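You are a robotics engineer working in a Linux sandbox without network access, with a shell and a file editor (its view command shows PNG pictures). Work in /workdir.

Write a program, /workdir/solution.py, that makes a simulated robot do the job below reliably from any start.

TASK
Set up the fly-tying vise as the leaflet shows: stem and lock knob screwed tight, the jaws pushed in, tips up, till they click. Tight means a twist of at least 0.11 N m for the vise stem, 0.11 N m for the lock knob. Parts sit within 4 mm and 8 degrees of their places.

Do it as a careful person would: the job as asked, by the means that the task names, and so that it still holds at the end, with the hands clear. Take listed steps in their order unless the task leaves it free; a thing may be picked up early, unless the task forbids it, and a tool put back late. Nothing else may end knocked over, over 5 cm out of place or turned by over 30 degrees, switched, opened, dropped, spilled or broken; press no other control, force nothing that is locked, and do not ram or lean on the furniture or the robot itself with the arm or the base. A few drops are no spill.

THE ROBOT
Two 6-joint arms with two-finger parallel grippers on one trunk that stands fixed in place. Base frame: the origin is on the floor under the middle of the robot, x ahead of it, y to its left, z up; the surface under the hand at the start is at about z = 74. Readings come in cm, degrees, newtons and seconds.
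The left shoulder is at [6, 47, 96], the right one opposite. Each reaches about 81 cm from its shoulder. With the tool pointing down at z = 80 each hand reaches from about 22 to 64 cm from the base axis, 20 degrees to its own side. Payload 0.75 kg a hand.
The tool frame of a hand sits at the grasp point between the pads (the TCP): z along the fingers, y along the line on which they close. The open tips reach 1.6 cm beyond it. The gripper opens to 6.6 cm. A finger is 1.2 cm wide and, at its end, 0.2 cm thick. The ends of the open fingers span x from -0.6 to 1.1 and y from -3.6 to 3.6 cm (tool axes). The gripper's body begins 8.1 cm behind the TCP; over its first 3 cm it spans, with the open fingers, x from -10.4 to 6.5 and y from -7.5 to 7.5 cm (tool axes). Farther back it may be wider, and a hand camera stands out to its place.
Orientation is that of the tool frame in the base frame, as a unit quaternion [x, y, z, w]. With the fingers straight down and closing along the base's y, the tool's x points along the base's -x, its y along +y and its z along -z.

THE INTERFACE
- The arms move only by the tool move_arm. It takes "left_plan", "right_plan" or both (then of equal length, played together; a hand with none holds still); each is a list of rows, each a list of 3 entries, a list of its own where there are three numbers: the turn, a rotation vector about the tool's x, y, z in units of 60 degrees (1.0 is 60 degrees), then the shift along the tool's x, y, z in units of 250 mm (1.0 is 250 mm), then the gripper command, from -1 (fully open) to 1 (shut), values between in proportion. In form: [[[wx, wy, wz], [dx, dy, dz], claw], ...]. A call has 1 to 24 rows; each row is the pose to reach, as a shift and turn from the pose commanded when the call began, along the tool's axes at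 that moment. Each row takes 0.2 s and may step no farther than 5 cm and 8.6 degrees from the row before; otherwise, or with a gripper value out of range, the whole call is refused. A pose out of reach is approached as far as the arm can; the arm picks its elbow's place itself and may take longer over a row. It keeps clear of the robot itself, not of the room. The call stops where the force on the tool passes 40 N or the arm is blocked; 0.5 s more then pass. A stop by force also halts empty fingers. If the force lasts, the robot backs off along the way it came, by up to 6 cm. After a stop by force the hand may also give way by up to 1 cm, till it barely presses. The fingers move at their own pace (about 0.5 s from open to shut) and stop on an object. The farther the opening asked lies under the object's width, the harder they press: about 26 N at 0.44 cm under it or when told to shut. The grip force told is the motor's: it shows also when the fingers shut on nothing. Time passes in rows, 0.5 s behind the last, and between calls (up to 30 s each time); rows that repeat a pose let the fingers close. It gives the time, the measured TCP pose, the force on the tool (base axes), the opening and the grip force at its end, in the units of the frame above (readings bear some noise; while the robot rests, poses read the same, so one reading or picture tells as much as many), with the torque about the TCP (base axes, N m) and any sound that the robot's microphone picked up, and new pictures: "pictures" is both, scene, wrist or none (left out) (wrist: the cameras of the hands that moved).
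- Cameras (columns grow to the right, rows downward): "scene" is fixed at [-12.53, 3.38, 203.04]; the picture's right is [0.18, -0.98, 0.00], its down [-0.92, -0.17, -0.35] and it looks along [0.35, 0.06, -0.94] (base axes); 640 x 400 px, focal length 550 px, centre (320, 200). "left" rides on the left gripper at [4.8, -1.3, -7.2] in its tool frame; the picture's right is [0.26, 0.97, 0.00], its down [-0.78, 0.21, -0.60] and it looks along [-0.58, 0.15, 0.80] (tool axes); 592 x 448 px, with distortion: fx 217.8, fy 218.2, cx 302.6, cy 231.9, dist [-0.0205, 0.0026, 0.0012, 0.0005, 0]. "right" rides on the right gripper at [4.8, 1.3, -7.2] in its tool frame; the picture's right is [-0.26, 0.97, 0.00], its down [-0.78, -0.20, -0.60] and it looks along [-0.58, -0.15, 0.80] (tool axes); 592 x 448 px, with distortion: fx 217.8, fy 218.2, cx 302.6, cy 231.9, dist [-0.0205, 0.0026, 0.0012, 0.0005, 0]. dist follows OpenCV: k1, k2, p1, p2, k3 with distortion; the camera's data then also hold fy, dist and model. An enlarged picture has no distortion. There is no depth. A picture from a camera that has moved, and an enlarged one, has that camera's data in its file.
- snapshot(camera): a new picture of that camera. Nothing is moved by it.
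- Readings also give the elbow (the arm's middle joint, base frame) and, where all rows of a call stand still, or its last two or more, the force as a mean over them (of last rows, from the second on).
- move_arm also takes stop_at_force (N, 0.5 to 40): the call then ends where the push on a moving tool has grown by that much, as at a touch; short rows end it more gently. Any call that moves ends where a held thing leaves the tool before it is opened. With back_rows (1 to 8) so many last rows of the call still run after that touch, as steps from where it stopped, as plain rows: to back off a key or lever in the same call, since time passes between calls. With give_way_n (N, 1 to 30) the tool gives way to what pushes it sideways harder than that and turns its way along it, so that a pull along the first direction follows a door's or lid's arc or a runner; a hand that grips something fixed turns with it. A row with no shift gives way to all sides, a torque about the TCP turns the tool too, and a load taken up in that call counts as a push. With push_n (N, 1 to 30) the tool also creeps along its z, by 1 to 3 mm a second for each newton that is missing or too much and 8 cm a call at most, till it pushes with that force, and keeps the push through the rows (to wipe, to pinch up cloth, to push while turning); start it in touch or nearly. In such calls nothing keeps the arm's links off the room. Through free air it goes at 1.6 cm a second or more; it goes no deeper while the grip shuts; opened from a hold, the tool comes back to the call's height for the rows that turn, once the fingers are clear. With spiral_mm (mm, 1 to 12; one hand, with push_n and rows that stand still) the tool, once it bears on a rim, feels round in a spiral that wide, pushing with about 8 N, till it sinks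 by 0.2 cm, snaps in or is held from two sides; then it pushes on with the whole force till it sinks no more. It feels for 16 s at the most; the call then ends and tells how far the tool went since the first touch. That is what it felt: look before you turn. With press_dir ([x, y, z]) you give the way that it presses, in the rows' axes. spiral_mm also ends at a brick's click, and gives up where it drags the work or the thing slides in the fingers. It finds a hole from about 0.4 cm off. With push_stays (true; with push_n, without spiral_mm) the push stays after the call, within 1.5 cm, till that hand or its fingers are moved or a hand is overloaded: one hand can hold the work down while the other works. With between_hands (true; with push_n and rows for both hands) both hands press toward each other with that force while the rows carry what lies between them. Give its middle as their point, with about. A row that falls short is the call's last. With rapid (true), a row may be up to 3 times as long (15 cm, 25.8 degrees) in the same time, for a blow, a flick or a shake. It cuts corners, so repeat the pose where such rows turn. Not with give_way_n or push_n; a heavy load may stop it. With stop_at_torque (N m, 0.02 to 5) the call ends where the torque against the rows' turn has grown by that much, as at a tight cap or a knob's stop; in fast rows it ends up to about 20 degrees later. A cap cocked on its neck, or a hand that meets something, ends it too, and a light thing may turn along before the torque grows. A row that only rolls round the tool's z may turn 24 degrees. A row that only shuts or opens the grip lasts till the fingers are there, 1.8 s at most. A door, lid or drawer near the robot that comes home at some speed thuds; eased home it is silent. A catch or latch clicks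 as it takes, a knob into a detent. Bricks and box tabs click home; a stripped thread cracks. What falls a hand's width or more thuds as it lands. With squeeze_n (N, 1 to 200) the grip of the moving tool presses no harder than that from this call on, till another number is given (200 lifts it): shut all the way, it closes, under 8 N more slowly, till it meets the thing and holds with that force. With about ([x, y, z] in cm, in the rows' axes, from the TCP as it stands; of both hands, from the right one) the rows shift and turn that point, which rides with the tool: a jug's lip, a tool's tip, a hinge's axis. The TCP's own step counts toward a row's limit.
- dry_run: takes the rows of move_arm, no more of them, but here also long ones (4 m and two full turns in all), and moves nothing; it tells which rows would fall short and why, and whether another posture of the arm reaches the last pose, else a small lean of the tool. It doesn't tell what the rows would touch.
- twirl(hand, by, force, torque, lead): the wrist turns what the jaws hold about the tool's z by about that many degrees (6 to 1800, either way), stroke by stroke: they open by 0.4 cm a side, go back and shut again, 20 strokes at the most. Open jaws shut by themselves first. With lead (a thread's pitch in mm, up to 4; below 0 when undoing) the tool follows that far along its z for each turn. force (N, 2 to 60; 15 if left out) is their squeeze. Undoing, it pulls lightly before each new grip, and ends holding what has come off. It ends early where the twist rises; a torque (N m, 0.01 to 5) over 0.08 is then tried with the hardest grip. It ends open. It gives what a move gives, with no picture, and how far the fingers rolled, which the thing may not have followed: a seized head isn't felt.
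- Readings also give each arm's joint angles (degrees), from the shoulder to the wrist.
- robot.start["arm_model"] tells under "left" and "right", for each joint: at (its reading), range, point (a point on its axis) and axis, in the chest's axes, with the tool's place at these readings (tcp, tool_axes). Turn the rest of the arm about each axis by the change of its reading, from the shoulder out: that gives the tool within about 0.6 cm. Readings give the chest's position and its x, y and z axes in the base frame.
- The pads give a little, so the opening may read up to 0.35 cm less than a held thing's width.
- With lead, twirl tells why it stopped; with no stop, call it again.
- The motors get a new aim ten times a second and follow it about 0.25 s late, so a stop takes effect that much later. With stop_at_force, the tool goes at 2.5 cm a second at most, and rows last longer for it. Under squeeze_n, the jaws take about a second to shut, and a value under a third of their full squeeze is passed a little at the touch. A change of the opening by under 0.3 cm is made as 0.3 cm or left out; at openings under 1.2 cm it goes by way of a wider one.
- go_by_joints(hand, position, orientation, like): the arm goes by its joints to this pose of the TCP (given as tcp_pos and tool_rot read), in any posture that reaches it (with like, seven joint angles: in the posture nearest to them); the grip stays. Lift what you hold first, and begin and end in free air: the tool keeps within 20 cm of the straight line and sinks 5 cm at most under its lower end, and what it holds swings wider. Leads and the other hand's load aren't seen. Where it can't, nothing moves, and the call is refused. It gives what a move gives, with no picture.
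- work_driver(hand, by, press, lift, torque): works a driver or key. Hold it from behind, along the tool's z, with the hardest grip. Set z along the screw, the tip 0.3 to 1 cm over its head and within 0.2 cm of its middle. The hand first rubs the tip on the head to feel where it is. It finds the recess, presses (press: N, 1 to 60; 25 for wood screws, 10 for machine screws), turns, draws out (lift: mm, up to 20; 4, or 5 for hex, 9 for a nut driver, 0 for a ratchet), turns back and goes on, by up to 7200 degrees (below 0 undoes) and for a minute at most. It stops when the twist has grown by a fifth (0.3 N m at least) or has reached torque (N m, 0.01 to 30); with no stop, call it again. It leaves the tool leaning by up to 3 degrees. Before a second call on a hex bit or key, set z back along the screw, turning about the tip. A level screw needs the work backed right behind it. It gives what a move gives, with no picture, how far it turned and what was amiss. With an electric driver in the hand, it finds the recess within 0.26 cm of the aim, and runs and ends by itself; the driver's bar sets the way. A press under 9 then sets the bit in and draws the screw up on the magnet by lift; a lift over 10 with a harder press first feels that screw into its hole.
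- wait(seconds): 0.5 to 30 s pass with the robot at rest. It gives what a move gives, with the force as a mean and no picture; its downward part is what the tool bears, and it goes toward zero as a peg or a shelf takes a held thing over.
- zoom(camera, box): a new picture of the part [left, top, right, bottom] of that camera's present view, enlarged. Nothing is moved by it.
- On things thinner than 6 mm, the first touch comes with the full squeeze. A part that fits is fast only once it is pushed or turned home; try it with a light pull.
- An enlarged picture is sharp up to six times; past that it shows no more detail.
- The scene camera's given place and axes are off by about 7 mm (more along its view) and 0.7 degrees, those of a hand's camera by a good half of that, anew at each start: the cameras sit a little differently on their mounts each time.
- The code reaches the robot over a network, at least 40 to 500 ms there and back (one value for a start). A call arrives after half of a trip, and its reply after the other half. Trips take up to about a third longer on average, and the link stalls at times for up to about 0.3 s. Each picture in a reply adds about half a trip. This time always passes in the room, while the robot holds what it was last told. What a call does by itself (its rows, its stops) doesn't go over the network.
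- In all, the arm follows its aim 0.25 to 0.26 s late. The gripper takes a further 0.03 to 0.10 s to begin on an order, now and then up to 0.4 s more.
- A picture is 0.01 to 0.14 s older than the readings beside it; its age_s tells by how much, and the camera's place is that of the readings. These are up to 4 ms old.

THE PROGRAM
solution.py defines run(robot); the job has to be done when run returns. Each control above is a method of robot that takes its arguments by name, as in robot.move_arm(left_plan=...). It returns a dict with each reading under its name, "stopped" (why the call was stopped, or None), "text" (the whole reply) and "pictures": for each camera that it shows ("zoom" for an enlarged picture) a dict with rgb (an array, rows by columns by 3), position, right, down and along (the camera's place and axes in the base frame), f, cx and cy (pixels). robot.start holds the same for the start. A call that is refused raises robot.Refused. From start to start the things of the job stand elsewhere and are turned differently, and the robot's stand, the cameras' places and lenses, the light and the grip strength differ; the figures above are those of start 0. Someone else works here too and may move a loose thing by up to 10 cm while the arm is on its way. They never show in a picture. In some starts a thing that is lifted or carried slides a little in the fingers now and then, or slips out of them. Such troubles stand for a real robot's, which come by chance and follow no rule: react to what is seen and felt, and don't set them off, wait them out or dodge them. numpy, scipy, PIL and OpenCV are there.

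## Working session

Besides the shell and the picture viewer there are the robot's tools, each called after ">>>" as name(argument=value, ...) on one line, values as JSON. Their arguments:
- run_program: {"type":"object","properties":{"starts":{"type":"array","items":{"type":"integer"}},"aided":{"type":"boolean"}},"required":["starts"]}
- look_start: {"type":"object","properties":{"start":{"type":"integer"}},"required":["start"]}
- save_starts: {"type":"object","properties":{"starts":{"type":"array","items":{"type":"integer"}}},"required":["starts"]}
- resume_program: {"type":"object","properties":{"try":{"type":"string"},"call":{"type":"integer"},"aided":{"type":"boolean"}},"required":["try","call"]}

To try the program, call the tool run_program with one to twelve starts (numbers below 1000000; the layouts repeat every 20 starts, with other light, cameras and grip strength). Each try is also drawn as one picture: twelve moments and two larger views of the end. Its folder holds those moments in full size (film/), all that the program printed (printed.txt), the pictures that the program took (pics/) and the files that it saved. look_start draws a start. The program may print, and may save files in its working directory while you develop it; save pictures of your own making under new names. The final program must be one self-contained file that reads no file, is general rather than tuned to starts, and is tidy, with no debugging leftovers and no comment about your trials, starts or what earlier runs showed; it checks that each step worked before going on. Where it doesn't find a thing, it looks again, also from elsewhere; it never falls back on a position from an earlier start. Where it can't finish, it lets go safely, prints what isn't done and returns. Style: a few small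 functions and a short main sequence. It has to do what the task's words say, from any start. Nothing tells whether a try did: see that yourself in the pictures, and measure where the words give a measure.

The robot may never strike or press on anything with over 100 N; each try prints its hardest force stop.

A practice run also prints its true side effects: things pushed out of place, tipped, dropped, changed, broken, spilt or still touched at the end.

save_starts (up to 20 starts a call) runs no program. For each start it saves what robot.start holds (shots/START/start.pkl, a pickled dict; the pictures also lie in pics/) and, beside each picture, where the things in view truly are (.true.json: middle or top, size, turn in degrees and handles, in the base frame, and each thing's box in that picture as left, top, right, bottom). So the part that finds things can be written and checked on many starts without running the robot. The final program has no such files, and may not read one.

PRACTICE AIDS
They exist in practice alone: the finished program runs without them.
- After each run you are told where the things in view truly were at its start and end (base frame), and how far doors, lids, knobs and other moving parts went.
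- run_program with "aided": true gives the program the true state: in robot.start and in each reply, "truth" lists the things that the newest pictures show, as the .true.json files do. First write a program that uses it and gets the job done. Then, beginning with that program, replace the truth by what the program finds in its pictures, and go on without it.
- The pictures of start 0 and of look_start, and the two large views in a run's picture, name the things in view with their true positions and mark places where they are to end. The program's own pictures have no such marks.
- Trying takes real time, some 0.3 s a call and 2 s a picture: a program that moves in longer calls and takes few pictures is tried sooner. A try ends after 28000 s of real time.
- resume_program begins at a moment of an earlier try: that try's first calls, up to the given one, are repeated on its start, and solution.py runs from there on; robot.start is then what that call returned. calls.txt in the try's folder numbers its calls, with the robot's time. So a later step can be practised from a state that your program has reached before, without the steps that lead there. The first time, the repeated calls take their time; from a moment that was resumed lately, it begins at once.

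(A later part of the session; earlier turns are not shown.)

```bash
cd /workdir && cat src/plan.py src/arm.py
```

```text
# ---------------------------------------------------------------- choosing grasps

# For each part: the points at which it is gripped, its width there, and the sides from which the hand may come.
HANDLES = {"pedestal": ([2.3 * Z], 2.76, ANY_WAY), "stem": ([4.5 * Z, 6.5 * Z, 8.5 * Z], 1.2, ANY_WAY),
           "dish": ([Z], 2.2, ANY_WAY), "sleeve": ([5.5 * Z, 4 * Z], 1.8, ANY_WAY), "cradle": ([Z], 2.18, ANY_WAY),
           "head": ([1.1 * Z + 0.3 * X], 2.34, (0, 180)), "knob": ([Z], 2.38, ANY_WAY), "jaws": ([3.9 * X], 1.52, (0, 180))}
TILTS = [sign * tilt for tilt in (0, 12, 24, 34, 42, 50, 58, 66, 75, 90, 105, 120, 135, 150, 165) for sign in (1, -1)][1:]
SPREAD = 1.6
# For each part, in the leaflet's order: where it is set on its host, the way it goes in, and for how far.
PLACES = {"stem": (shift(z=2.3) @ turn(Z, -4), -Z, 0.5), "dish": (shift(z=4.6), -Z, 14.8),
          "sleeve": (shift(z=6.6), -Z, 12.8), "cradle": (shift(z=13.1) @ turn(Z, -50), -Z, 6.3),
          "head": (shift(z=14.6), -Z, 3.0), "knob": (shift(z=17.35), -Z, 0.3), "jaws": (shift(1.58, 0, 1.1), -X, 2.0)}
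HOSTS = {name: "pedestal" for name in PLACES} | {"head": "stem", "knob": "stem", "jaws": "head"}
MATES = {name: "stem" for name in PLACES} | {"stem": "pedestal", "knob": "head", "jaws": "head"}
PERIODS = {"stem": 90, "sleeve": 1, "knob": 1}
# The parts that turn freely on the stem, and by how many degrees they may be off.
SWIVELS = {"dish": 5, "cradle": 3.5}


def seat(world, name):
    return world.pose(HOSTS[name]) @ PLACES[name][0]


def spun(pose, yaws=ANY_WAY):
    return products([pose], [turn(Z, yaw) for yaw in yaws])


@functools.cache
def grasps(name):
    """Tool poses in the part's frame, and what speaks against each."""
    points, _, sides = HANDLES[name]
    poses = products([frame(point) for point in points], spun(np.eye(4), sides), [pointing(0, t) for t in TILTS],
                     [shift(-0.2, 0, -depth) for depth in (0, 0.5, 0.9, 1.15)])
    lever, blind = norm(poses[:, :3, 3], axis=1), poses[:, 2, 0] > 0.3
    costs = np.resize([0, 0.05, 0.15, 0.5], len(poses)) + 0.08 * lever + 0.35 * blind
    on_rest = (poses[:, 2, 3] + (poses[:, 2, :3] @ HAND_CORNERS.T).min(1) < -0.58) & (name == "jaws")
    return poses, np.where(on_rest, np.inf, costs)


def effort(arm, poses):
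    """How awkward tool poses are for an arm; endless where it can't take them."""
    lowest = poses[..., 2, 3] + (poses[..., 2, :3] @ HAND_CORNERS.T).min(-1) - arm.world.pose("table")[2, 3]
    joints = joint_angles(arm.side, poses) - arm.world.value[arm.side + " errors"][:6]
    return strain(joints) + np.where((lowest > 0.25) & (poses[..., 2, 2] < 0.2), 0, np.inf)


def room_to_grip(arm, name, grasp, pose, entry):
    """How freely the hand gets to and from a part at this pose, and holds it at the entry pose."""
    world, (points, width, _), hand = arm.world, HANDLES[name], pose @ grasp
    open_hand, limbs = hand_cloud(width + SPREAD), [s for s in SHAPES[name] if s.gap(np.array(points)).min() > 0.95]
    room = min(clearance(apply(grasp, open_hand), [(np.eye(4), SHAPES[name])], 0.6) + 0.1,
               clearance(apply(grasp, hand_cloud(width)), [(np.eye(4), limbs)], 0.6) + 0.1)
    if name in SWIVELS and world.parent.get("head") == "pedestal":
        room = min(room, clearance(apply(hand, hand_cloud(width)), [(world.pose("head"), SHAPES["head"])]) - 0.4)
    others = world.obstacles([arm.side, name] + [arm.other.side] * (not world.riders(arm.other.side)))
    way_in = [hand @ shift(z=-back) for back in (2.5, 4.5, 7)]
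    for things, poses in (others, [hand]), (others, [entry @ grasp]), (others | {name: (pose, SHAPES[name])}, way_in):
        if room > 0:
            room = room_among(things, poses, open_hand, room)
    return room


def choose(arm, name, start, goals, entries, goal_costs):
    """The best way for an arm to bring a part to one of the goals, each by way of its entry pose.

    The part is taken at start, or is in the hand if that is None. Gives the cost, the grasp and the goal."""
    if start is None:
        options, costs, needed = inv(arm.world.value[name])[None], np.zeros(1), -0.15
    else:
        (options, costs), needed = grasps(name), 0
        costs = costs + effort(arm, start @ options) + 0.3 * effort(arm, start @ options @ shift(z=-7))
    options, costs = options[costs < np.inf], costs[costs < np.inf]
    ends = [effort(arm, poses[:, None] @ options) for poses in (goals, entries)]
    totals = costs + np.maximum(*ends) + np.reshape(goal_costs, (-1, 1))
    rooms, best = {}, (np.inf, None, None)

    def room(grasp, pose, entry):
        key = (np.round(pose @ grasp, 1) + 0).tobytes()
        if key not in rooms:
            rooms[key] = room_to_grip(arm, name, grasp, pose, entry)
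        return rooms[key]

    for g, k in zip(*np.divmod(np.argsort(totals, axis=None), max(len(options), 1))):
        if totals[g, k] >= best[0] or len(rooms) > (3000 if best[1] is None else 600):
            break
        least = 0.7 if start is None else room(options[k], start, start)
        least = min(least, room(options[k], goals[g], entries[g])) if least > needed else least
        cost = totals[g, k] + 0.7 - least + 12 * max(0, 0.25 - least)
        if least > needed and cost < best[0]:
            best = cost, options[k], goals[g]
    return best


def only(goal):
    return goal[None], goal[None], 0


def goals_for(world, name):
    """The poses in which a part may be let go on the vise, their entry poses, and what speaks against each."""
    (_, way, run), shorts = PLACES[name], np.array([0, 4, 6, 8] if name == "dish" else [0])
    places = spun(seat(world, name), range(0, 360, max(PERIODS.get(name, 360), 15)))
    goals, entries = [products(places, [frame(-way * short) for short in by]) for by in (shorts, 0 * shorts + run + 1)]
    return goals, entries, np.resize(0.6 * np.sqrt(shorts), len(goals))


def spare_places(arms, name):
    """Clear places to lay a part down, each with how hard it is to bring it to the vise from there, like goals_for."""
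    world, poses, costs = arms[0].world, [], []
    others = world.obstacles([name, *HANDED, "table", "stem board", "jaws board"]).values()
    spots = sorted(itertools.product(range(30, 54, 3), range(-14, 30, 3), [0]), key=lambda s: norm(np.subtract(s, (35, 2, 0))))
    for rest in RESTS[name][0]:
        corners, found = apply(rest, CORNERS[name]), 0
        rest = frame(-corners.mean(0) * [1, 1, 0] - corners[:, 2].min() * Z) @ rest
        for spot in spots:
            level = {world.height_at(point) for point in spot + circle(np.ptp(corners, axis=0)[:2].max() / 2 + 1, 0, sides=8)}
            turned = products([frame(spot + max(level) * Z)], spun(np.eye(4), range(0, 360, 45)), [rest])
            if found < 3 and len(level) == 1 and clearance(np.vstack([apply(p, CORNERS[name]) for p in turned]), others, 4) > 3:
                found += 1
                for pose in turned:
                    if name not in ROUND or abs(rest[2, 2]) < 0.9 or not np.allclose(pose[:3, 3], poses[-1][:3, 3] if poses else 0):
                        onward = min(choose(arm, name, pose, *goals_for(world, name))[0] for arm in arms)
                    poses.append(pose)
                    costs.append(min(onward, 6) + angle(pose[:3, 2], Z) / 60)
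    poses = np.reshape(poses, (-1, 4, 4))
    return poses, shift(z=3) @ poses, np.array(costs)
# ---------------------------------------------------------------- moving and looking

PLAY, SAG = np.array([0.3, 0.72, 0.48, 0.22, 0.15, 0.22]), np.array([0, 1.3, 0.9, 0, 0, 0])
STIFFNESS, SIDEWAYS = np.array([1.3, 3.5, 4.0, 0.8, 1.4, 0.5]), np.array([True, False, False, True, False, True])
PARKED, OPEN, BUMP = np.array([10.0, -25, 110, 0, 85, 10]), 6.6, 16


def read_pose(reply, side):
    return frame(reply[side + "_tcp_pos"], Rotation.from_quat(reply[side + "_tool_rot"]).as_matrix())


def camera_pose(data):
    return frame(data["position"], Rotation.from_matrix(np.c_[data["right"], data["down"], data["along"]]).as_matrix())


def pointing(azimuth, tilt):
    """The tool turned down and then tilted towards an azimuth, with its camera on the lower side."""
    return turn(Z, azimuth) @ turn(Y, 180 - tilt)


def densified(path, step):
    pieces = [np.linspace(a, b, int(np.abs(b - a).max() / step) + 2)[1:] for a, b in zip(path, path[1:])]
    return np.vstack([path[0], *pieces])


def strides(poses):
    """The distances and angles from each pose to the next."""
    turns = Rotation.from_matrix(poses[:, :3, :3])
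    return norm(np.diff(poses[:, :3, 3], axis=0), axis=1), np.degrees((turns[:-1].inv() * turns[1:]).magnitude())


def room_among(things, poses, points, most):
    """How near some points that ride on a hand come to the things, and the thin things to the hand's body."""
    most = clearance(np.vstack([apply(pose, points) for pose in poses]), things.values(), most)
    for pose, solids in [things[thin] for thin in ("stem", "cradle") if thin in things]:
        most = clearance(apply(pose, cloud(solids)), [(hand, HAND_BODY) for hand in poses], most + 0.4) - 0.4
    return most


class Arm:
    """One arm. Poses given to it are true ones: its errors, sag and friction are made up for."""

    def __init__(self, robot, world, side):
        self.robot, self.world, self.side, self.lens = robot, world, side, robot.start["pictures"][side]
        self.mount = inv(read_pose(robot.start, side)) @ camera_pose(self.lens)
        self.lag, self.claw, self.wood, self.other, self.latest = np.zeros(6), -1.0, None, None, None
        world.add_hand(side, self.mount)
        self.read(robot.start)
        self.aim = self.command_for(self.joints, self.lag)

    @property
    def pose(self):
        return self.world.pose(self.side)

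    def read(self, reply):
        joints = np.delete(reply[self.side + "_joint angles"], 2)
        self.joints = sharpened(self.side, joints, read_pose(reply, self.side))
        self.gap, self.force = reply[self.side + "_finger_gap"], np.array(reply[self.side + "_contact_force"])
        self.world.hand_read(self.side, self.joints, self.gap)

    def command_for(self, joints, lag):
        return joints + lag - SAG * leverage(self.side, joints)

    def joints_for(self, poses):
        true = joint_angles(self.side, poses)
        return true - self.world.joint_errors(self.side, true - self.world.joint_errors(self.side, true))

    def rows(self, commands):
        steps = inv(hand_pose(self.side, self.aim)) @ hand_pose(self.side, commands)
        turns = Rotation.from_matrix(steps[:, :3, :3]).as_rotvec(degrees=True)
        return [[(t / 60).tolist(), (s / 25).tolist(), self.claw] for t, s in zip(turns, steps[:, :3, 3])]

    def play(self, commands):
        try:
            reply = self.robot.move_arm(**{self.side + "_plan": self.rows(commands)}, pictures="none")
        except self.robot.Refused as refusal:
            raise Trouble(f"a move was refused: {refusal}") from None
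        self.read(reply)
        self.aim = np.copy(self.joints if reply["stopped"] or "out of reach" in reply["text"] else commands[-1])
        if reply["stopped"]:
            raise Trouble(f"the {self.side} arm was stopped: {reply['stopped']}")
        return reply

    def rest(self):
        """Takes it that the hand hangs free, so that what it is off its command is friction and sag alone."""
        self.lag = np.clip((self.aim - self.command_for(self.joints, 0) + self.lag) / 2, -PLAY, PLAY)
        self.aim = self.command_for(self.joints, self.lag)

    def leads(self, path):
        """How far the command has to lead each joint along a path to overcome its friction."""
        lags = [self.lag]
        for move in np.diff(path, axis=0):
            lags.append(np.clip(lags[-1] + 8 * move, -PLAY, PLAY))
        self.lag = lags[-1]
        return np.array(lags)

    def commands(self, path, speed):
        """Joint commands along a path, one a row."""
        path = densified(path, 0.2)
        commands = densified(np.vstack([self.aim, self.command_for(path, self.leads(path))]), 0.3)
        cm, degrees = strides(hand_pose(self.side, commands))
        effort = np.cumsum(np.maximum(cm / (speed / 5), degrees / min(7.5, speed)))
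        return commands[1:][np.searchsorted(effort, np.linspace(0, effort[-1], int(effort[-1]) + 2)[1:])]

    def follow(self, path, speed=21, touching=False):
        commands = self.commands(path, speed)
        for part in np.array_split(commands, len(commands) // 24 + 1):
            self.play(part)
        if not touching:
            self.rest()

    def straight(self, start, goal):
        """The postures along a straight line near the present pose."""
        twist = offset(start, goal)
        shares = np.linspace(0, 1, int(norm(twist * np.repeat([1, 20], 3))) + 2)
        return self.joints_for(np.array([nudge(start, s * twist - self.world.value[self.side]) for s in shares]))

    def slide(self, goal, speed=8, start=None):
        """Moves straight to a pose. With a start, the hand is in touch and its command goes on from there."""
        path = self.straight(self.pose if start is None else start, goal)
        if np.abs(np.diff(path, axis=0)).max() > 40:
            raise Trouble("the wrist is at the end of its travel")
        return self.follow(path, speed, touching=start is not None)

    def lean(self, forces):
        """How far the commands have to lead the soft joints for the hand to push with these forces."""
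        here, *others = neighbours(self.side, self.joints)
        return np.dot(forces, np.transpose([(other - here)[:3, 3] for other in others])) / np.radians(10) / STIFFNESS

    def creep(self, poses, shakes, forces=0 * Z):
        """Goes through near poses, one a row, while a shake frees the joints that set the hand sideways of friction."""
        path = self.joints_for(np.array([nudge(pose, -self.world.value[self.side]) for pose in poses]))
        lags = self.leads(np.vstack([self.joints, path]))[1:]
        onward = np.clip(12 * np.diff(path, axis=0, prepend=path[:1]), -1, 1)
        lags[:, SIDEWAYS] = (PLAY * (onward + (shakes * np.resize([1, -1], len(path)))[:, None]))[:, SIDEWAYS]
        self.lag = lags[-1]
        return self.play(self.command_for(path, lags) + self.lean(forces))

    def settle(self, goal, within=0.15):
        """Brings the free hand to a near pose as exactly as it can."""
        for _ in range(4):
            miss = distance(self.pose, goal)
            if norm(self.force) > BUMP:
                return self.ease()
            if miss > 1.2:
                self.slide(goal)
            elif miss > within:
                self.creep([goal] * 7, np.r_[np.linspace(2.6, 0.7, 6), 0])
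                self.rest()

    def roll(self, degrees):
        """Turns the hand about its own axis by the last joint alone. Gives the twist then felt about the upright."""
        turns = np.linspace(0, degrees, int(abs(degrees) / 23) + 2)[1:]
        return self.play(self.aim + np.outer(turns, np.eye(6)[5] * HANDED[self.side]))[self.side + "_wrist_torque"][2]

    def hold(self, joints, share=1.0):
        """Moves the command by a share of what the arm is off a posture, except for the last joint."""
        self.play((self.aim + share * (joints - self.joints) * (np.arange(6) < 5))[None])

    def bearable(self, force, reach):
        """A force cut down so that the command leads the hand by no more than reach; else it would count as blocked."""
        here, ahead = hand_pose(self.side, self.joints + np.outer([0, 1], self.lean(force)))[:, :3, 3]
        return force * reach / max(norm(ahead - here), reach)

    def ease(self):
        """Gives way until the hand no longer pushes on anything."""
        self.play(self.aim[None])
        for _ in range(8):
            if norm(self.force) > 7:
                self.play((self.aim + self.lean(4 * unit(self.force)))[None])
        self.rest()

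    def set_gap(self, gap):
        self.claw = float(np.clip(1 - 2 * gap / OPEN, -1, 1))
        self.play(self.aim[None])

    def clearance(self, path, most=3.0):
        """How near the hand, its load and the forearm come to anything along a path of postures."""
        world, load = self.world, self.world.riders(self.side)
        points = np.vstack([hand_cloud(round(self.gap, 1))]
                           + [apply(inv(self.pose) @ world.pose(name), cloud(SHAPES[name])) for name in load])
        poses = hand_pose(self.side, path + world.joint_errors(self.side, path))
        return room_among(world.obstacles([self.side, *load]), poses, points, most)

    def travel(self, pose_or_joints):
        """Goes through free air by the joints, lifting and drawing in the arm as far as is needed."""
        goal = pose_or_joints if pose_or_joints.ndim == 1 else self.joints_for(pose_or_joints)
        if np.abs(self.joints - goal).max() < 1.5:
            return
        wanted, routes = min(2.5, self.clearance(np.array([self.joints, goal])) - 0.3), []
        for lift, fold in (0, 0), (6, 0), (12, 0), (14, 10), (22, 5), (30, 20), (42, 20), (55, 35):
            ups = np.clip([self.joints, goal] + np.array([0, -lift, fold, 0, 0, 0]), LOWEST - 3, HIGHEST + 3)
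            path = np.array([self.joints, *ups, goal])
            routes.append((self.clearance(densified(path, 2.5)), path))
            if routes[-1][0] >= wanted:
                break
        room, path = max(routes, key=lambda route: route[0])
        if room < min(wanted, 0):
            raise Trouble("there is no free way for the " + self.side + " arm")
        for _ in range(3):
            self.follow(path)
            path = np.array([self.joints, goal])
            if np.abs(path[0] - goal).max() < 1.5:
                break
            if norm(self.force) > BUMP:
                raise Trouble("the " + self.side + " arm has run into something")

    def park(self):
        if not self.world.riders(self.side):
            self.travel(PARKED)

    def face(self, target, distance, tilts=(0, 15, 30, 45), azimuths=range(-90, 91, 15), dislike=None):
        """Points the camera at a spot from a handy direction. Tells whether there was one."""
        ways = list(itertools.product(tilts, azimuths))
        poses = np.array([frame(target) @ pointing(a, t) @ shift(1, 0, 7 - distance) for t, a in ways])
        joints = self.joints_for(poses)
        cost = strain(joints) + np.abs(joints - self.joints).max(1) / 300 + [tilts.index(t) / 6 for t, _ in ways]
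        cost += [dislike(pose @ self.mount[:, 3]) for pose in poses] if dislike else 0
        for k in np.argsort(cost)[:min(25, np.isfinite(cost).sum())]:
            if self.clearance(joints[k][None]) > 2.5:
                self.travel(joints[k])
                return True
        return False

    def picture(self, points):
        """A picture enlarged to just take in the points."""
        lens, seen = self.lens, apply(inv(self.world.pose(self.side + " camera")), points)
        size = np.array(lens["rgb"].shape[1::-1])
        pixels = np.clip([lens["cx"], lens["cy"]] + lens["f"] * seen[:, :2] / np.maximum(seen[:, 2:], 1), 0, size)
        half = size / 2 * np.clip((np.ptp(pixels, axis=0) / size).max(), 0.18, 1)
        middle = np.clip((pixels.min(0) + pixels.max(0)) / 2, half, size - half)
        box = np.r_[middle - half, middle + half].round().astype(int).tolist()
        data = self.robot.zoom(camera=self.side, box=box)["pictures"]["zoom"]
        self.joints = sharpened(self.side, self.joints, camera_pose(data) @ inv(self.mount))
        self.world.hand_read(self.side, self.joints, self.gap)
        first = self.wood is None
        self.wood = wood_colour(data["rgb"]) if first else self.wood
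        self.latest = Picture(self.side, data, self.wood)
        if first:
            self.world.fit(self.latest, self.side)
        return self.latest

    def wide_picture(self):
        return self.picture(apply(self.pose, block((-1.5, 6), (-5, 5), (0, 1.6))))

    def look(self, *names, at=None, margin=1.5):
        """Takes a picture of a thing, or of a spot, and fits what shows. Tells whether the first thing fitted."""
        world = self.world
        spots = np.vstack([apply(world.pose(name), CORNERS[name]) for name in names]) if at is None else at[None]
        picture = self.picture((spots[:, None] + margin * np.vstack([np.eye(3), -np.eye(3)])).reshape(-1, 3))
        fitted = [world.track(picture, name) for name in names]
        for other in RESTS if at is None else ():
            if world.knows(other) and other not in (*names, "leaflet"):
                world.fit(picture, other, 0.3)
        return fitted[0]
```

```bash
cd /workdir && cat src/world.py src/find.py src/est.py
```

```text
# ---------------------------------------------------------------- what the robot believes

def doubt(cm, degrees, cm_z=None, degrees_z=None):
    """Standard deviations for a twist."""
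    return np.r_[cm, cm, cm if cm_z is None else cm_z,
                 np.radians([degrees, degrees, degrees if degrees_z is None else degrees_z])]


# How a thing may move unnoticed, by what it is in touch with.
STRAYS = {"table": doubt(0.35, 0, 0, 4), "pedestal": doubt(0.03, 0.4, 0.4, 6), "hand": np.array([0.2, 0.05, 0.2, 0.02, 0.1, 0.02])}


class Belief:
    """A Kalman filter over named poses and parameter vectors."""

    def __init__(self):
        self.value, self.span, self.cov = {}, {}, np.zeros((0, 0))

    def reset(self, name, value, spread):
        """Gives an entry a new value with these standard deviations, unrelated to all other entries."""
        if name not in self.span:
            self.span[name] = slice(len(self.cov), len(self.cov) + len(spread))
            self.cov = np.pad(self.cov, (0, len(spread)))
        self.value[name] = value
        self.cov[self.span[name]] = self.cov[:, self.span[name]] = 0
        self.loosen(name, spread)

    def loosen(self, name, spread, pivot=None, own_axes=False):
        """Adds doubt to an entry; a pose may have turned about a pivot in its parent's frame."""
        root = np.kron(np.eye(2), self.value[name][:3, :3]) * spread if own_axes else np.diag(spread)
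        if pivot is not None:
            root[:3, 3:] = np.cross(root[3:, 3:], self.value[name][:3, 3] - pivot).T
        self.cov[self.span[name], self.span[name]] += root @ root.T

    def moved(self, step):
        return {name: nudge(v, step[self.span[name]]) if v.ndim == 2 else v + step[self.span[name]]
                for name, v in self.value.items()}

    def slope(self, pose_of, names):
        """How the twist of a pose worked out from the named entries changes with all entries."""
        now, slope = pose_of(self.value), np.zeros((6, len(self.cov)))
        for name in names:
            v, span = self.value[name], self.span[name]
            for k, step in enumerate(np.eye(span.stop - span.start) * 1e-4):
                changed = {**self.value, name: nudge(v, step) if v.ndim == 2 else v + step}
                slope[:, span.start + k] = offset(now, pose_of(changed)) / 1e-4
        return slope

    def root(self):
        powers, ways = np.linalg.eigh(self.cov)
        return ways * np.sqrt(np.maximum(powers, 0))

    def fork(self):
        twin = copy.copy(self)
        twin.__dict__ = {key: copy.copy(item) for key, item in self.__dict__.items()}
        return twin


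class World(Belief):
    """The poses of all things and the errors of both arms, kept up to date from pictures."""

    def __init__(self):
        super().__init__()
        self.parent, self.joints, self.shapes = {"table": None}, {}, dict(SHAPES)
        self.fastened, self.turned = set(), {"stem": 0, "knob": 0}
        self.reset("table", shift(z=TABLE_HEIGHT), doubt(0, 0, 0.2))

    def add_hand(self, side, mount):
        self.reset(side, np.zeros(6), np.zeros(6))
        self.reset(side + " errors", np.zeros(12), [1.5, 2.0, 2.0, 3.5, 2.5, 3.0, 0, 0.5, 0.7, 2.0, 2.0, 0])
        self.reset(side + " camera", mount, doubt(0.3, 0.45))
        self.parent[side + " camera"] = side

    def hand_read(self, side, joints, gap):
        """Takes a new reading; what the error model misses is allowed to change with the distance moved."""
        keep = np.exp(-np.abs(joints - self.joints.get(side, np.inf)).max() / 25)
        self.value[side] = self.value[side] * keep
        self.cov[self.span[side]] *= keep
        self.cov[:, self.span[side]] *= keep
        self.loosen(side, doubt(0.2, 0.4) * np.sqrt(1 - keep ** 2))
        self.joints[side], self.shapes[side] = joints, fingers(round(gap, 2)) + HAND_BODY[:3]

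    def joint_errors(self, side, joints, value=None):
        errors = (value or self.value)[side + " errors"]
        return errors[:6] + errors[6:] * leverage(side, joints)

    def pose(self, name, value=None):
        value = value or self.value
        if name in self.joints:
            joints = self.joints[name]
            return nudge(hand_pose(name, joints + self.joint_errors(name, joints, value)), value[name])
        return self.pose(self.parent[name], value) @ value[name] if self.parent[name] else value[name]

    def chain(self, name):
        """The entries that a pose depends on."""
        if name in self.joints:
            return {name, name + " errors"}
        return {name} | (self.chain(self.parent[name]) if self.parent[name] else set())

    def put(self, name, pose, spread, parent="table", pivot=None):
        """Says where a thing is (base frame), how well that is known, and what it moves with from now on."""
        back = inv(self.pose(parent))
        self.reset(name, back @ pose, np.zeros(6))
        self.loosen(name, spread, None if pivot is None else apply(back, pivot))
        self.parent[name] = parent

    def attach(self, name, parent, source=None):
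        """Lets a thing, or a new copy of the source's pose, move with another from now on."""
        if source:
            self.reset(name, np.eye(4), np.zeros(6))
        shared = np.eye(len(self.cov))
        self.value[name], shared[self.span[name]] = self.relative(source or name, parent)
        self.parent[name], self.cov = parent, shared @ self.cov @ shared.T

    def things(self):
        return [name for name in self.shapes if self.knows(name)]

    def knows(self, name):
        return name in (None, *self.joints) or name in self.parent and self.knows(self.parent[name])

    def riders(self, name):
        """The things that move with this one."""
        return [other for other in self.things() if other != name and name in self.chain(other)]

    def obstacles(self, ignored):
        return {name: (self.pose(name), self.shapes[name]) for name in self.things() if name not in ignored}

    def height_at(self, spot):
        """The height of what a thing would rest on at this spot."""
        tops = [top for name, top in (("stem board", BOARD), ("jaws board", BOARD), ("pedestal", PLATE))
                if name in self.parent
                and SHAPES[name][0].gap(apply(inv(self.pose(name)), spot) * [1, 1, 0] + 0.4 * Z) < 0]
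        return self.pose("table")[2, 3] + max(tops, default=0)

    def scene(self, picture, value=None):
        """All things as that camera sees them."""
        eye = inv(self.pose(picture.eye, value))
        return {name: (eye @ self.pose(name, value), self.shapes[name]) for name in self.things()} | picture.hands

    def keep(self, picture, name):
        """Lets a picture be used after the hands have moved on."""
        picture.hands = {side: seen for side, seen in self.scene(picture).items() if side in self.joints}
        self.attach(name, "table", picture.eye)
        picture.eye = name

    def outline(self, picture, name, value=None):
        scene = self.scene(picture, value)
        return Outline(picture, *scene[name], scene.values(), 250)

    def relative(self, name, parent):
        """The pose of one thing in another's frame, and how it changes with all entries."""
        def pose_of(value):
            return inv(self.pose(parent, value)) @ self.pose(name, value)
        return pose_of(self.value), self.slope(pose_of, self.chain(name) | self.chain(parent))

    def tie(self, picture, name):
        """A thing put where a picture shows it shares that camera's errors along the table."""
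        slopes = (self.outline(picture, name).slopes() @ self.relative(name, picture.eye)[1]).reshape(-1, len(self.cov))
        own, shared = self.span[name].start + np.array([0, 1, 5]), np.eye(len(self.cov))
        shared[own] = 2 * shared[own] - np.linalg.lstsq(slopes[:, own], slopes, rcond=None)[0]
        self.cov = shared @ self.cov @ shared.T

    def fit(self, picture, name, worst=0.45):
        """Fits a thing to a picture just taken, and learns from it if it fits. Gives the misfit, None if out of view."""
        outline, root = self.outline(picture, name), self.root()
        if len(outline.points) < 15:
            return None
        slope = self.relative(name, picture.eye)[1] @ root
        steps = search(outline.thinned(120), slope, np.random.default_rng(0))
        for reach in (7, 4, 3):
            outline = self.outline(picture, name, self.moved(root @ steps))
            if len(outline.points) < 15:
                return None
            step, left = refine(outline, slope, steps, reach)
            steps = steps + step
        misfit = outline.misfit(outline.pixels + outline.slopes() @ slope @ step, 1.5) + 0.004 * steps @ steps
        if misfit < worst:
            self.value, self.cov = self.moved(root @ steps), root @ left @ root.T
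        return misfit

    def track(self, picture, name):
        """Like fit, but also tries whether the thing has slipped or been pushed. Tells whether it fitted."""
        parent, trials = self.parent[name], []
        for stray in 0, 1, 3:
            trial = self.fork()
            trial.loosen(name, stray * STRAYS.get(parent, STRAYS["hand"]), np.zeros(3) if parent in HANDED else None)
            trial.loosen(picture.side, stray * doubt(0.25, 0.4) * (parent != picture.side))
            misfit = trial.fit(picture, name)
            if misfit is not None and misfit < 0.45:
                trials.append((misfit + 0.05 * np.sqrt(stray), trial))
                if misfit < 0.12 + 0.2 * stray:
                    break
        if trials:
            self.__dict__ = min(trials, key=lambda trial: trial[0])[1].__dict__
        return bool(trials)
# ---------------------------------------------------------------- finding things

ANY_WAY = range(0, 360, 15)
# For each thing: the ways it may rest, how far it may lean there, and which ways it may point.
RESTS = {"pedestal": ([UPRIGHT], 0, ANY_WAY), "stem board": ([UPRIGHT], 0, ANY_WAY),
         "jaws board": ([UPRIGHT], 0, range(0, 180, 15)), "leaflet": ([UPRIGHT], 0, range(-48, 49, 8)),
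         "head": ([UPRIGHT, UPSIDE_DOWN, ON_SIDE[1]], 2, ANY_WAY), "jaws": ([shift(z=1), UPRIGHT, *ON_SIDE], 2, ANY_WAY),
         "dish": ([UPRIGHT, UPSIDE_DOWN], 3, ANY_WAY), "cradle": ([turn(Y, 3), *ON_SIDE], 4, ANY_WAY),
         "sleeve": ([UPRIGHT, LYING], 6, ANY_WAY), "knob": ([UPRIGHT, UPSIDE_DOWN, LYING], 14, ANY_WAY),
         "stem": ([shift(z=0.2), turn(Y, 92)], 1.5, ANY_WAY)}
ROUND = ("sleeve", "knob", "stem")


def blobs(world, picture, name):
    """Patches of a thing's paint that known things don't explain: how badly sized each is, and its ray."""
    solid, eye = SHAPES[name][name == "stem"], world.pose(picture.eye)
    mask = np.uint8(picture.paints == PAINTS.index(solid.paint.replace("steel", "white")))
    for pose, pieces in world.scene(picture).values():
        for piece in pieces:
            seen = apply(pose, piece.points)
            if piece.paint not in {None, "brown", "green"} - {solid.paint} and seen[:, 2].min() > 1:
                rim = cv2.convexHull(picture.pixels(seen).astype(np.int32))
                cv2.polylines(cv2.fillConvexPoly(mask, rim, 0), [rim], True, 0, 5)
    _, _, sizes, middles = cv2.connectedComponentsWithStats(cv2.morphologyEx(mask, cv2.MORPH_OPEN, np.ones((3, 3))))
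    for box, middle in zip(sizes[1:], middles[1:]):
        ray = picture.ray(middle)
        depth = (world.pose("table")[2, 3] + solid.centre[2] - eye[2, 3]) / (eye[2, :3] @ ray)
        share = box[4] * (depth / picture.f) ** 2 * norm(ray) ** -1 / (solid.hull.area / 4)
        spot, cut = apply(eye, depth * ray), not picture.inside(np.array([box[:2], box[:2] + box[2:4]]), 0).all()
        if depth > 0 and 18 < spot[0] < 90 and -45 < spot[1] < 65 and 0.12 < share < 4:
            yield abs(np.log(share)) + 0.5 * cut + depth / 60, picture, spot


def guesses(world, name, picture, spot):
    """Rough poses for a thing seen at a spot, each with its misfit."""
    eye, solids, (rests, _, yaws) = world.pose(picture.eye), SHAPES[name], RESTS[name]
    key, ray = solids[name == "stem"], spot - eye[:3, 3]
    reach = np.linspace(-0.5, 0.5, 11) * key.radius
    shifts = np.array(list(itertools.product(reach, reach, [0])))
    blockers = [(pose, pieces[:4]) for pose, pieces in [world.scene(picture)[picture.side]]]
    for rest in rests:
        rest = shift(z=world.height_at(spot) - (CORNERS[name] @ rest[2, :3]).min()) @ rest
        middle = apply(rest, key.centre)
        at = eye[:3, 3] + ray * (middle[2] - eye[2, 3]) / ray[2]
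        for yaw in [0] if name in ROUND and abs(rest[2, 2]) > 0.9 else yaws:
            pose = frame(at) @ turn(Z, yaw) @ frame(-middle) @ rest
            outline = Outline(picture, inv(eye) @ pose, solids, blockers, 70).thinned(70)
            if outline.shown > 0.25:
                cm = 0.05 * key.radius + 0.1 * norm(apply(eye, outline.points) - at, axis=1)
                moved = picture.pixels(outline.points + (shifts @ eye[:3, :3])[:, None])
                misfits = outline.misfit(moved, cm * picture.f / outline.points[:, 2])
                yield misfits.min(), picture, frame(shifts[misfits.argmin()]) @ pose, at


def evidence(world, pictures, name):
    """Fits a thing to each of the pictures that shows it. Gives how much they speak for it."""
    total = 0
    for picture in pictures:
        shown = world.outline(picture, name).shown
        misfit = world.fit(picture, name) if shown > 0.25 else None
        total += 0 if misfit is None else shown * max(0.45 - misfit, -0.25)
        if total < 0 and picture is pictures[0] and world.parent[name] == "table":
            break
    return total


def trials_on_table(world, pictures, name):
    """Tries the likeliest poses of a thing that lies about. Gives each outcome with how much speaks for it."""
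    spots, trials, lean, size = [], [], RESTS[name][1], SHAPES[name][0].radius
    for _, picture, spot in sorted((b for p in pictures for b in blobs(world, p, name)), key=lambda b: b[0]):
        if sum(norm(spot - other) < 2 + size for _, other in spots) < 2 + (name == "leaflet"):
            spots.append((picture, spot))
    rough = sorted((guess for spot in spots[:7] for guess in guesses(world, name, *spot)), key=lambda guess: guess[0])
    for _, picture, pose, pivot in rough[:14]:
        if len(trials) < 6 and not any(support > 0.3 and distance(pose, trial.pose(name)) < 2.5 for support, trial in trials):
            trial = world.fork()
            trial.put(name, pose, doubt(0.25 + 0.1 * size, lean, 0.3 * (lean > 0), 7), pivot=pivot)
            trial.tie(picture, name)
            support = evidence(trial, sorted(pictures, key=lambda p: p is not picture), name)
            afloat = max(abs((trial.pose(name) - pose)[2, 3]) - 0.6, 0)
            trials.append((support * (0.8 if pose[2, 2] < -0.5 else 1) - afloat / 2, trial))
    return trials


def trials_on_vise(world, pictures, name):
    """Like trials_on_table, for a part that may be on the vise."""
    (place, way, run), rough, trials = PLACES[name], [], []
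    scenes = [world.scene(picture) for picture in pictures]
    step = 2 if name == "cradle" else 10
    yaws = [0] if name in ROUND or name == "jaws" else range(0, 360, step)
    for short in np.arange(0, 0.1 if name in SWIVELS and "knob" in world.fastened else run, 0.7):
        for pose in spun(place @ frame(-way * short), yaws):
            outlines = [Outline(picture, scene[HOSTS[name]][0] @ pose, SHAPES[name], scene.values(), 70)
                        for picture, scene in zip(pictures, scenes)]
            support = sum(o.shown * (0.6 - o.misfit(o.pixels, 0.3 * o.scales)) for o in outlines if o.shown > 0.1)
            rough.append((support + 0.03 * (short == 0), world.pose(HOSTS[name]) @ pose))
    for support, pose in sorted(rough, key=lambda guess: -guess[0])[:4]:
        trial = world.fork()
        trial.put(name, pose, doubt(0.3 if name == "jaws" else 0.05, 1.5, 0.3, step / 2), "pedestal")
        trials.append((evidence(trial, pictures, name) + (name == "cradle") * support / 2, trial))
    return trials


def discover(world, pictures, name, searches=(trials_on_table,)):
    """Looks for a thing all over some pictures, and learns its pose if it is found. Tells whether it was."""
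    blank = world.fork()
    blank.parent.pop(name, None)
    trials = [trial for search_for in searches for trial in search_for(blank, pictures, name)]
    support, best = max(trials, key=lambda trial: trial[0], default=(0, None))
    log('discover', name, [round(float(s), 2) for s, _ in trials], best and (best.parent[name], err(np.eye(4), best.pose(name))), truth(name))  #dev
    if support > 0.12:
        world.__dict__ = best.__dict__
    return support > 0.12


def take_stock(world, pictures, on_vise=None):
    """Checks the things on the table against some pictures, and looks for those that are missing."""
    for name in sorted(RESTS, key=lambda name: name == on_vise):
        if name not in world.parent:
            mounted = name == on_vise and world.knows(HOSTS.get(name, ""))
            discover(world, pictures, name, [trials_on_table] + [trials_on_vise] * mounted)
        elif world.parent[name] == "table":
            trial, showing = world.fork(), [p for p in pictures if world.outline(p, name).shown > 0.6]
            trial.loosen(name, STRAYS["table"])
            if showing and evidence(trial, showing, name) < 0.08:
                discover(world, pictures, name)
# ---------------------------------------------------------------- fitting outlines to pictures

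def hidden(points, blockers):
    covered = np.zeros(len(points), bool)
    for pose, solids in blockers:
        back = inv(pose)
        local = apply(back, points)
        for solid in solids:
            covered |= solid.hides(back[:3, 3], local)
    return covered


class Outline:
    """Points on the visible edges of a thing (camera frame), with their outward normals and the paint inside."""

    def __init__(self, picture, seen_as, solids, blockers, count):
        solids = [solid for solid in solids if solid.paint]
        edges, sharp = np.concatenate([s.edges for s in solids]), np.concatenate([s.sharp for s in solids])
        owner = np.repeat(np.arange(len(solids)), [len(s.edges) for s in solids])
        facing = (edges[:, 2:] * (inv(seen_as)[:3, 3] - edges[:, :1])).sum(2) > 0
        ends, rim = apply(seen_as, edges[:, :2]), facing[:, 0] != facing[:, 1]
        runs = np.diff(picture.pixels(ends), axis=1)[:, 0]
        lengths = norm(runs, axis=1) * (rim | facing[:, 0] & sharp) * (ends[..., 2] > 1).all(1) + 1e-9
        marks = np.arange(1, lengths.sum(), np.clip(lengths.sum() / count, 2.5, 8))
        edge = np.searchsorted(np.cumsum(lengths), marks)
        back = (np.cumsum(lengths)[edge] - marks) / lengths[edge]
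        self.points = ends[edge, 1] + back[:, None] * (ends[edge, 0] - ends[edge, 1])
        self.picture, self.origin, self.pixels = picture, seen_as[:3, 3], picture.pixels(self.points)
        normals = runs[edge, ::-1] * [-1, 1] / lengths[edge, None]
        middles = picture.pixels(apply(seen_as, [s.centre for s in solids]))[owner[edge]]
        self.normals = normals * np.sign(((self.pixels - middles) * normals).sum(1) + 1e-9)[:, None]
        self.paints = np.array([PAINTS.index(s.paint) for s in solids])[owner[edge]] * rim[edge]
        self.groups, self.scales = 2 * owner[edge] + rim[edge], picture.f / self.points[:, 2]
        self.keep(~hidden(self.points, [(seen_as, solids)]))
        whole = len(self.points)
        self.keep(picture.inside(self.pixels))
        self.keep(~hidden(self.points, blockers))
        self.shown = len(self.points) / max(whole, 1)

    def keep(self, which):
        for name in "points", "pixels", "normals", "paints", "groups", "scales":
            setattr(self, name, getattr(self, name)[which])
        return self

    def thinned(self, count):
        return copy.copy(self).keep(slice(None, None, len(self.points) // count + 1))

    def slopes(self):
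        """How the pixels move with a twist of the thing in the camera frame."""
        by_shift = np.zeros((len(self.points), 2, 3))
        by_shift[:, :, :2], by_shift[:, :, 2] = np.eye(2), -self.points[:, :2] / self.points[:, 2:]
        by_shift *= self.scales[:, None, None]
        return np.concatenate([by_shift, np.cross((self.points - self.origin)[:, None], by_shift)], axis=2)

    def misfit(self, pixels, slack):
        return self.picture.misfit(pixels, self.normals, self.paints, np.hypot(slack, 0.03 * self.scales)).mean(-1)


def search(outline, slope, rng):
    """The step, in standard deviations, that lays an outline best on the picture."""
    slopes = outline.slopes() @ slope
    across = np.einsum("ni,nij->nj", outline.normals, slopes)
    swing, ways = [a[:6] for a in np.linalg.svd(across / np.sqrt(len(across)), full_matrices=False)[1:]]
    best, slack = np.zeros((1, 6)), max(swing[0], 1.6)
    for count in (3000, 1500, 1000, 800, 800, 800):
        spread = np.minimum(slack / (swing + 1e-9), 1) * (1.3 if len(best) == 1 else 0.8)
        tries = np.vstack([best, best[rng.integers(len(best), size=count)] + rng.normal(size=(count, 6)) * spread])
        slack = max(slack * 0.45, 1.2)
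        cost = outline.misfit(outline.pixels + np.moveaxis(slopes @ ways.T @ tries.T, 2, 0), slack)
        best = tries[np.argsort(cost + 0.005 * (tries ** 2).sum(1))[:count // 40]]
        if slack == 1.2 and count < 1500:
            break
    return best[0] @ ways


def refine(outline, slope, so_far, reach):
    """Fits an outline to the edges near it. Gives a further step and the covariance then left."""
    noise, size = np.hypot(0.45, 0.015 * outline.scales), len(so_far)
    ways = np.c_[outline.normals, np.full(len(noise), 1.5)] * 0.7 * noise[:, None]
    flaws = [ways * (outline.groups == group)[:, None] for group in set(outline.groups)]
    rows = np.hstack([np.einsum("ni,nij->nj", outline.normals, outline.slopes()) @ slope, *flaws])
    places, weights = outline.picture.crossings(outline.pixels, outline.normals, reach)
    worth, step = min(1, 50 / len(rows)), np.zeros(rows.shape[1])
    so_far = np.r_[so_far, step[size:]]
    for blur in np.linspace(reach / 3, 0, 6).tolist() + [0, 0]:
        match = weights * np.exp(-0.5 * ((places - (rows @ step)[:, None]) / (1.3 * noise[:, None] + blur)) ** 2)
        trust = match.sum(1) / (match.sum(1) + 0.15)
        weighted = rows.T * (worth * trust / noise ** 2)
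        information = weighted @ rows + np.eye(len(step))
        step = np.linalg.solve(information, weighted @ ((match * places).sum(1) / (match.sum(1) + 1e-12)) - so_far)
    return step[:size], inv(information)[:size, :size]
```

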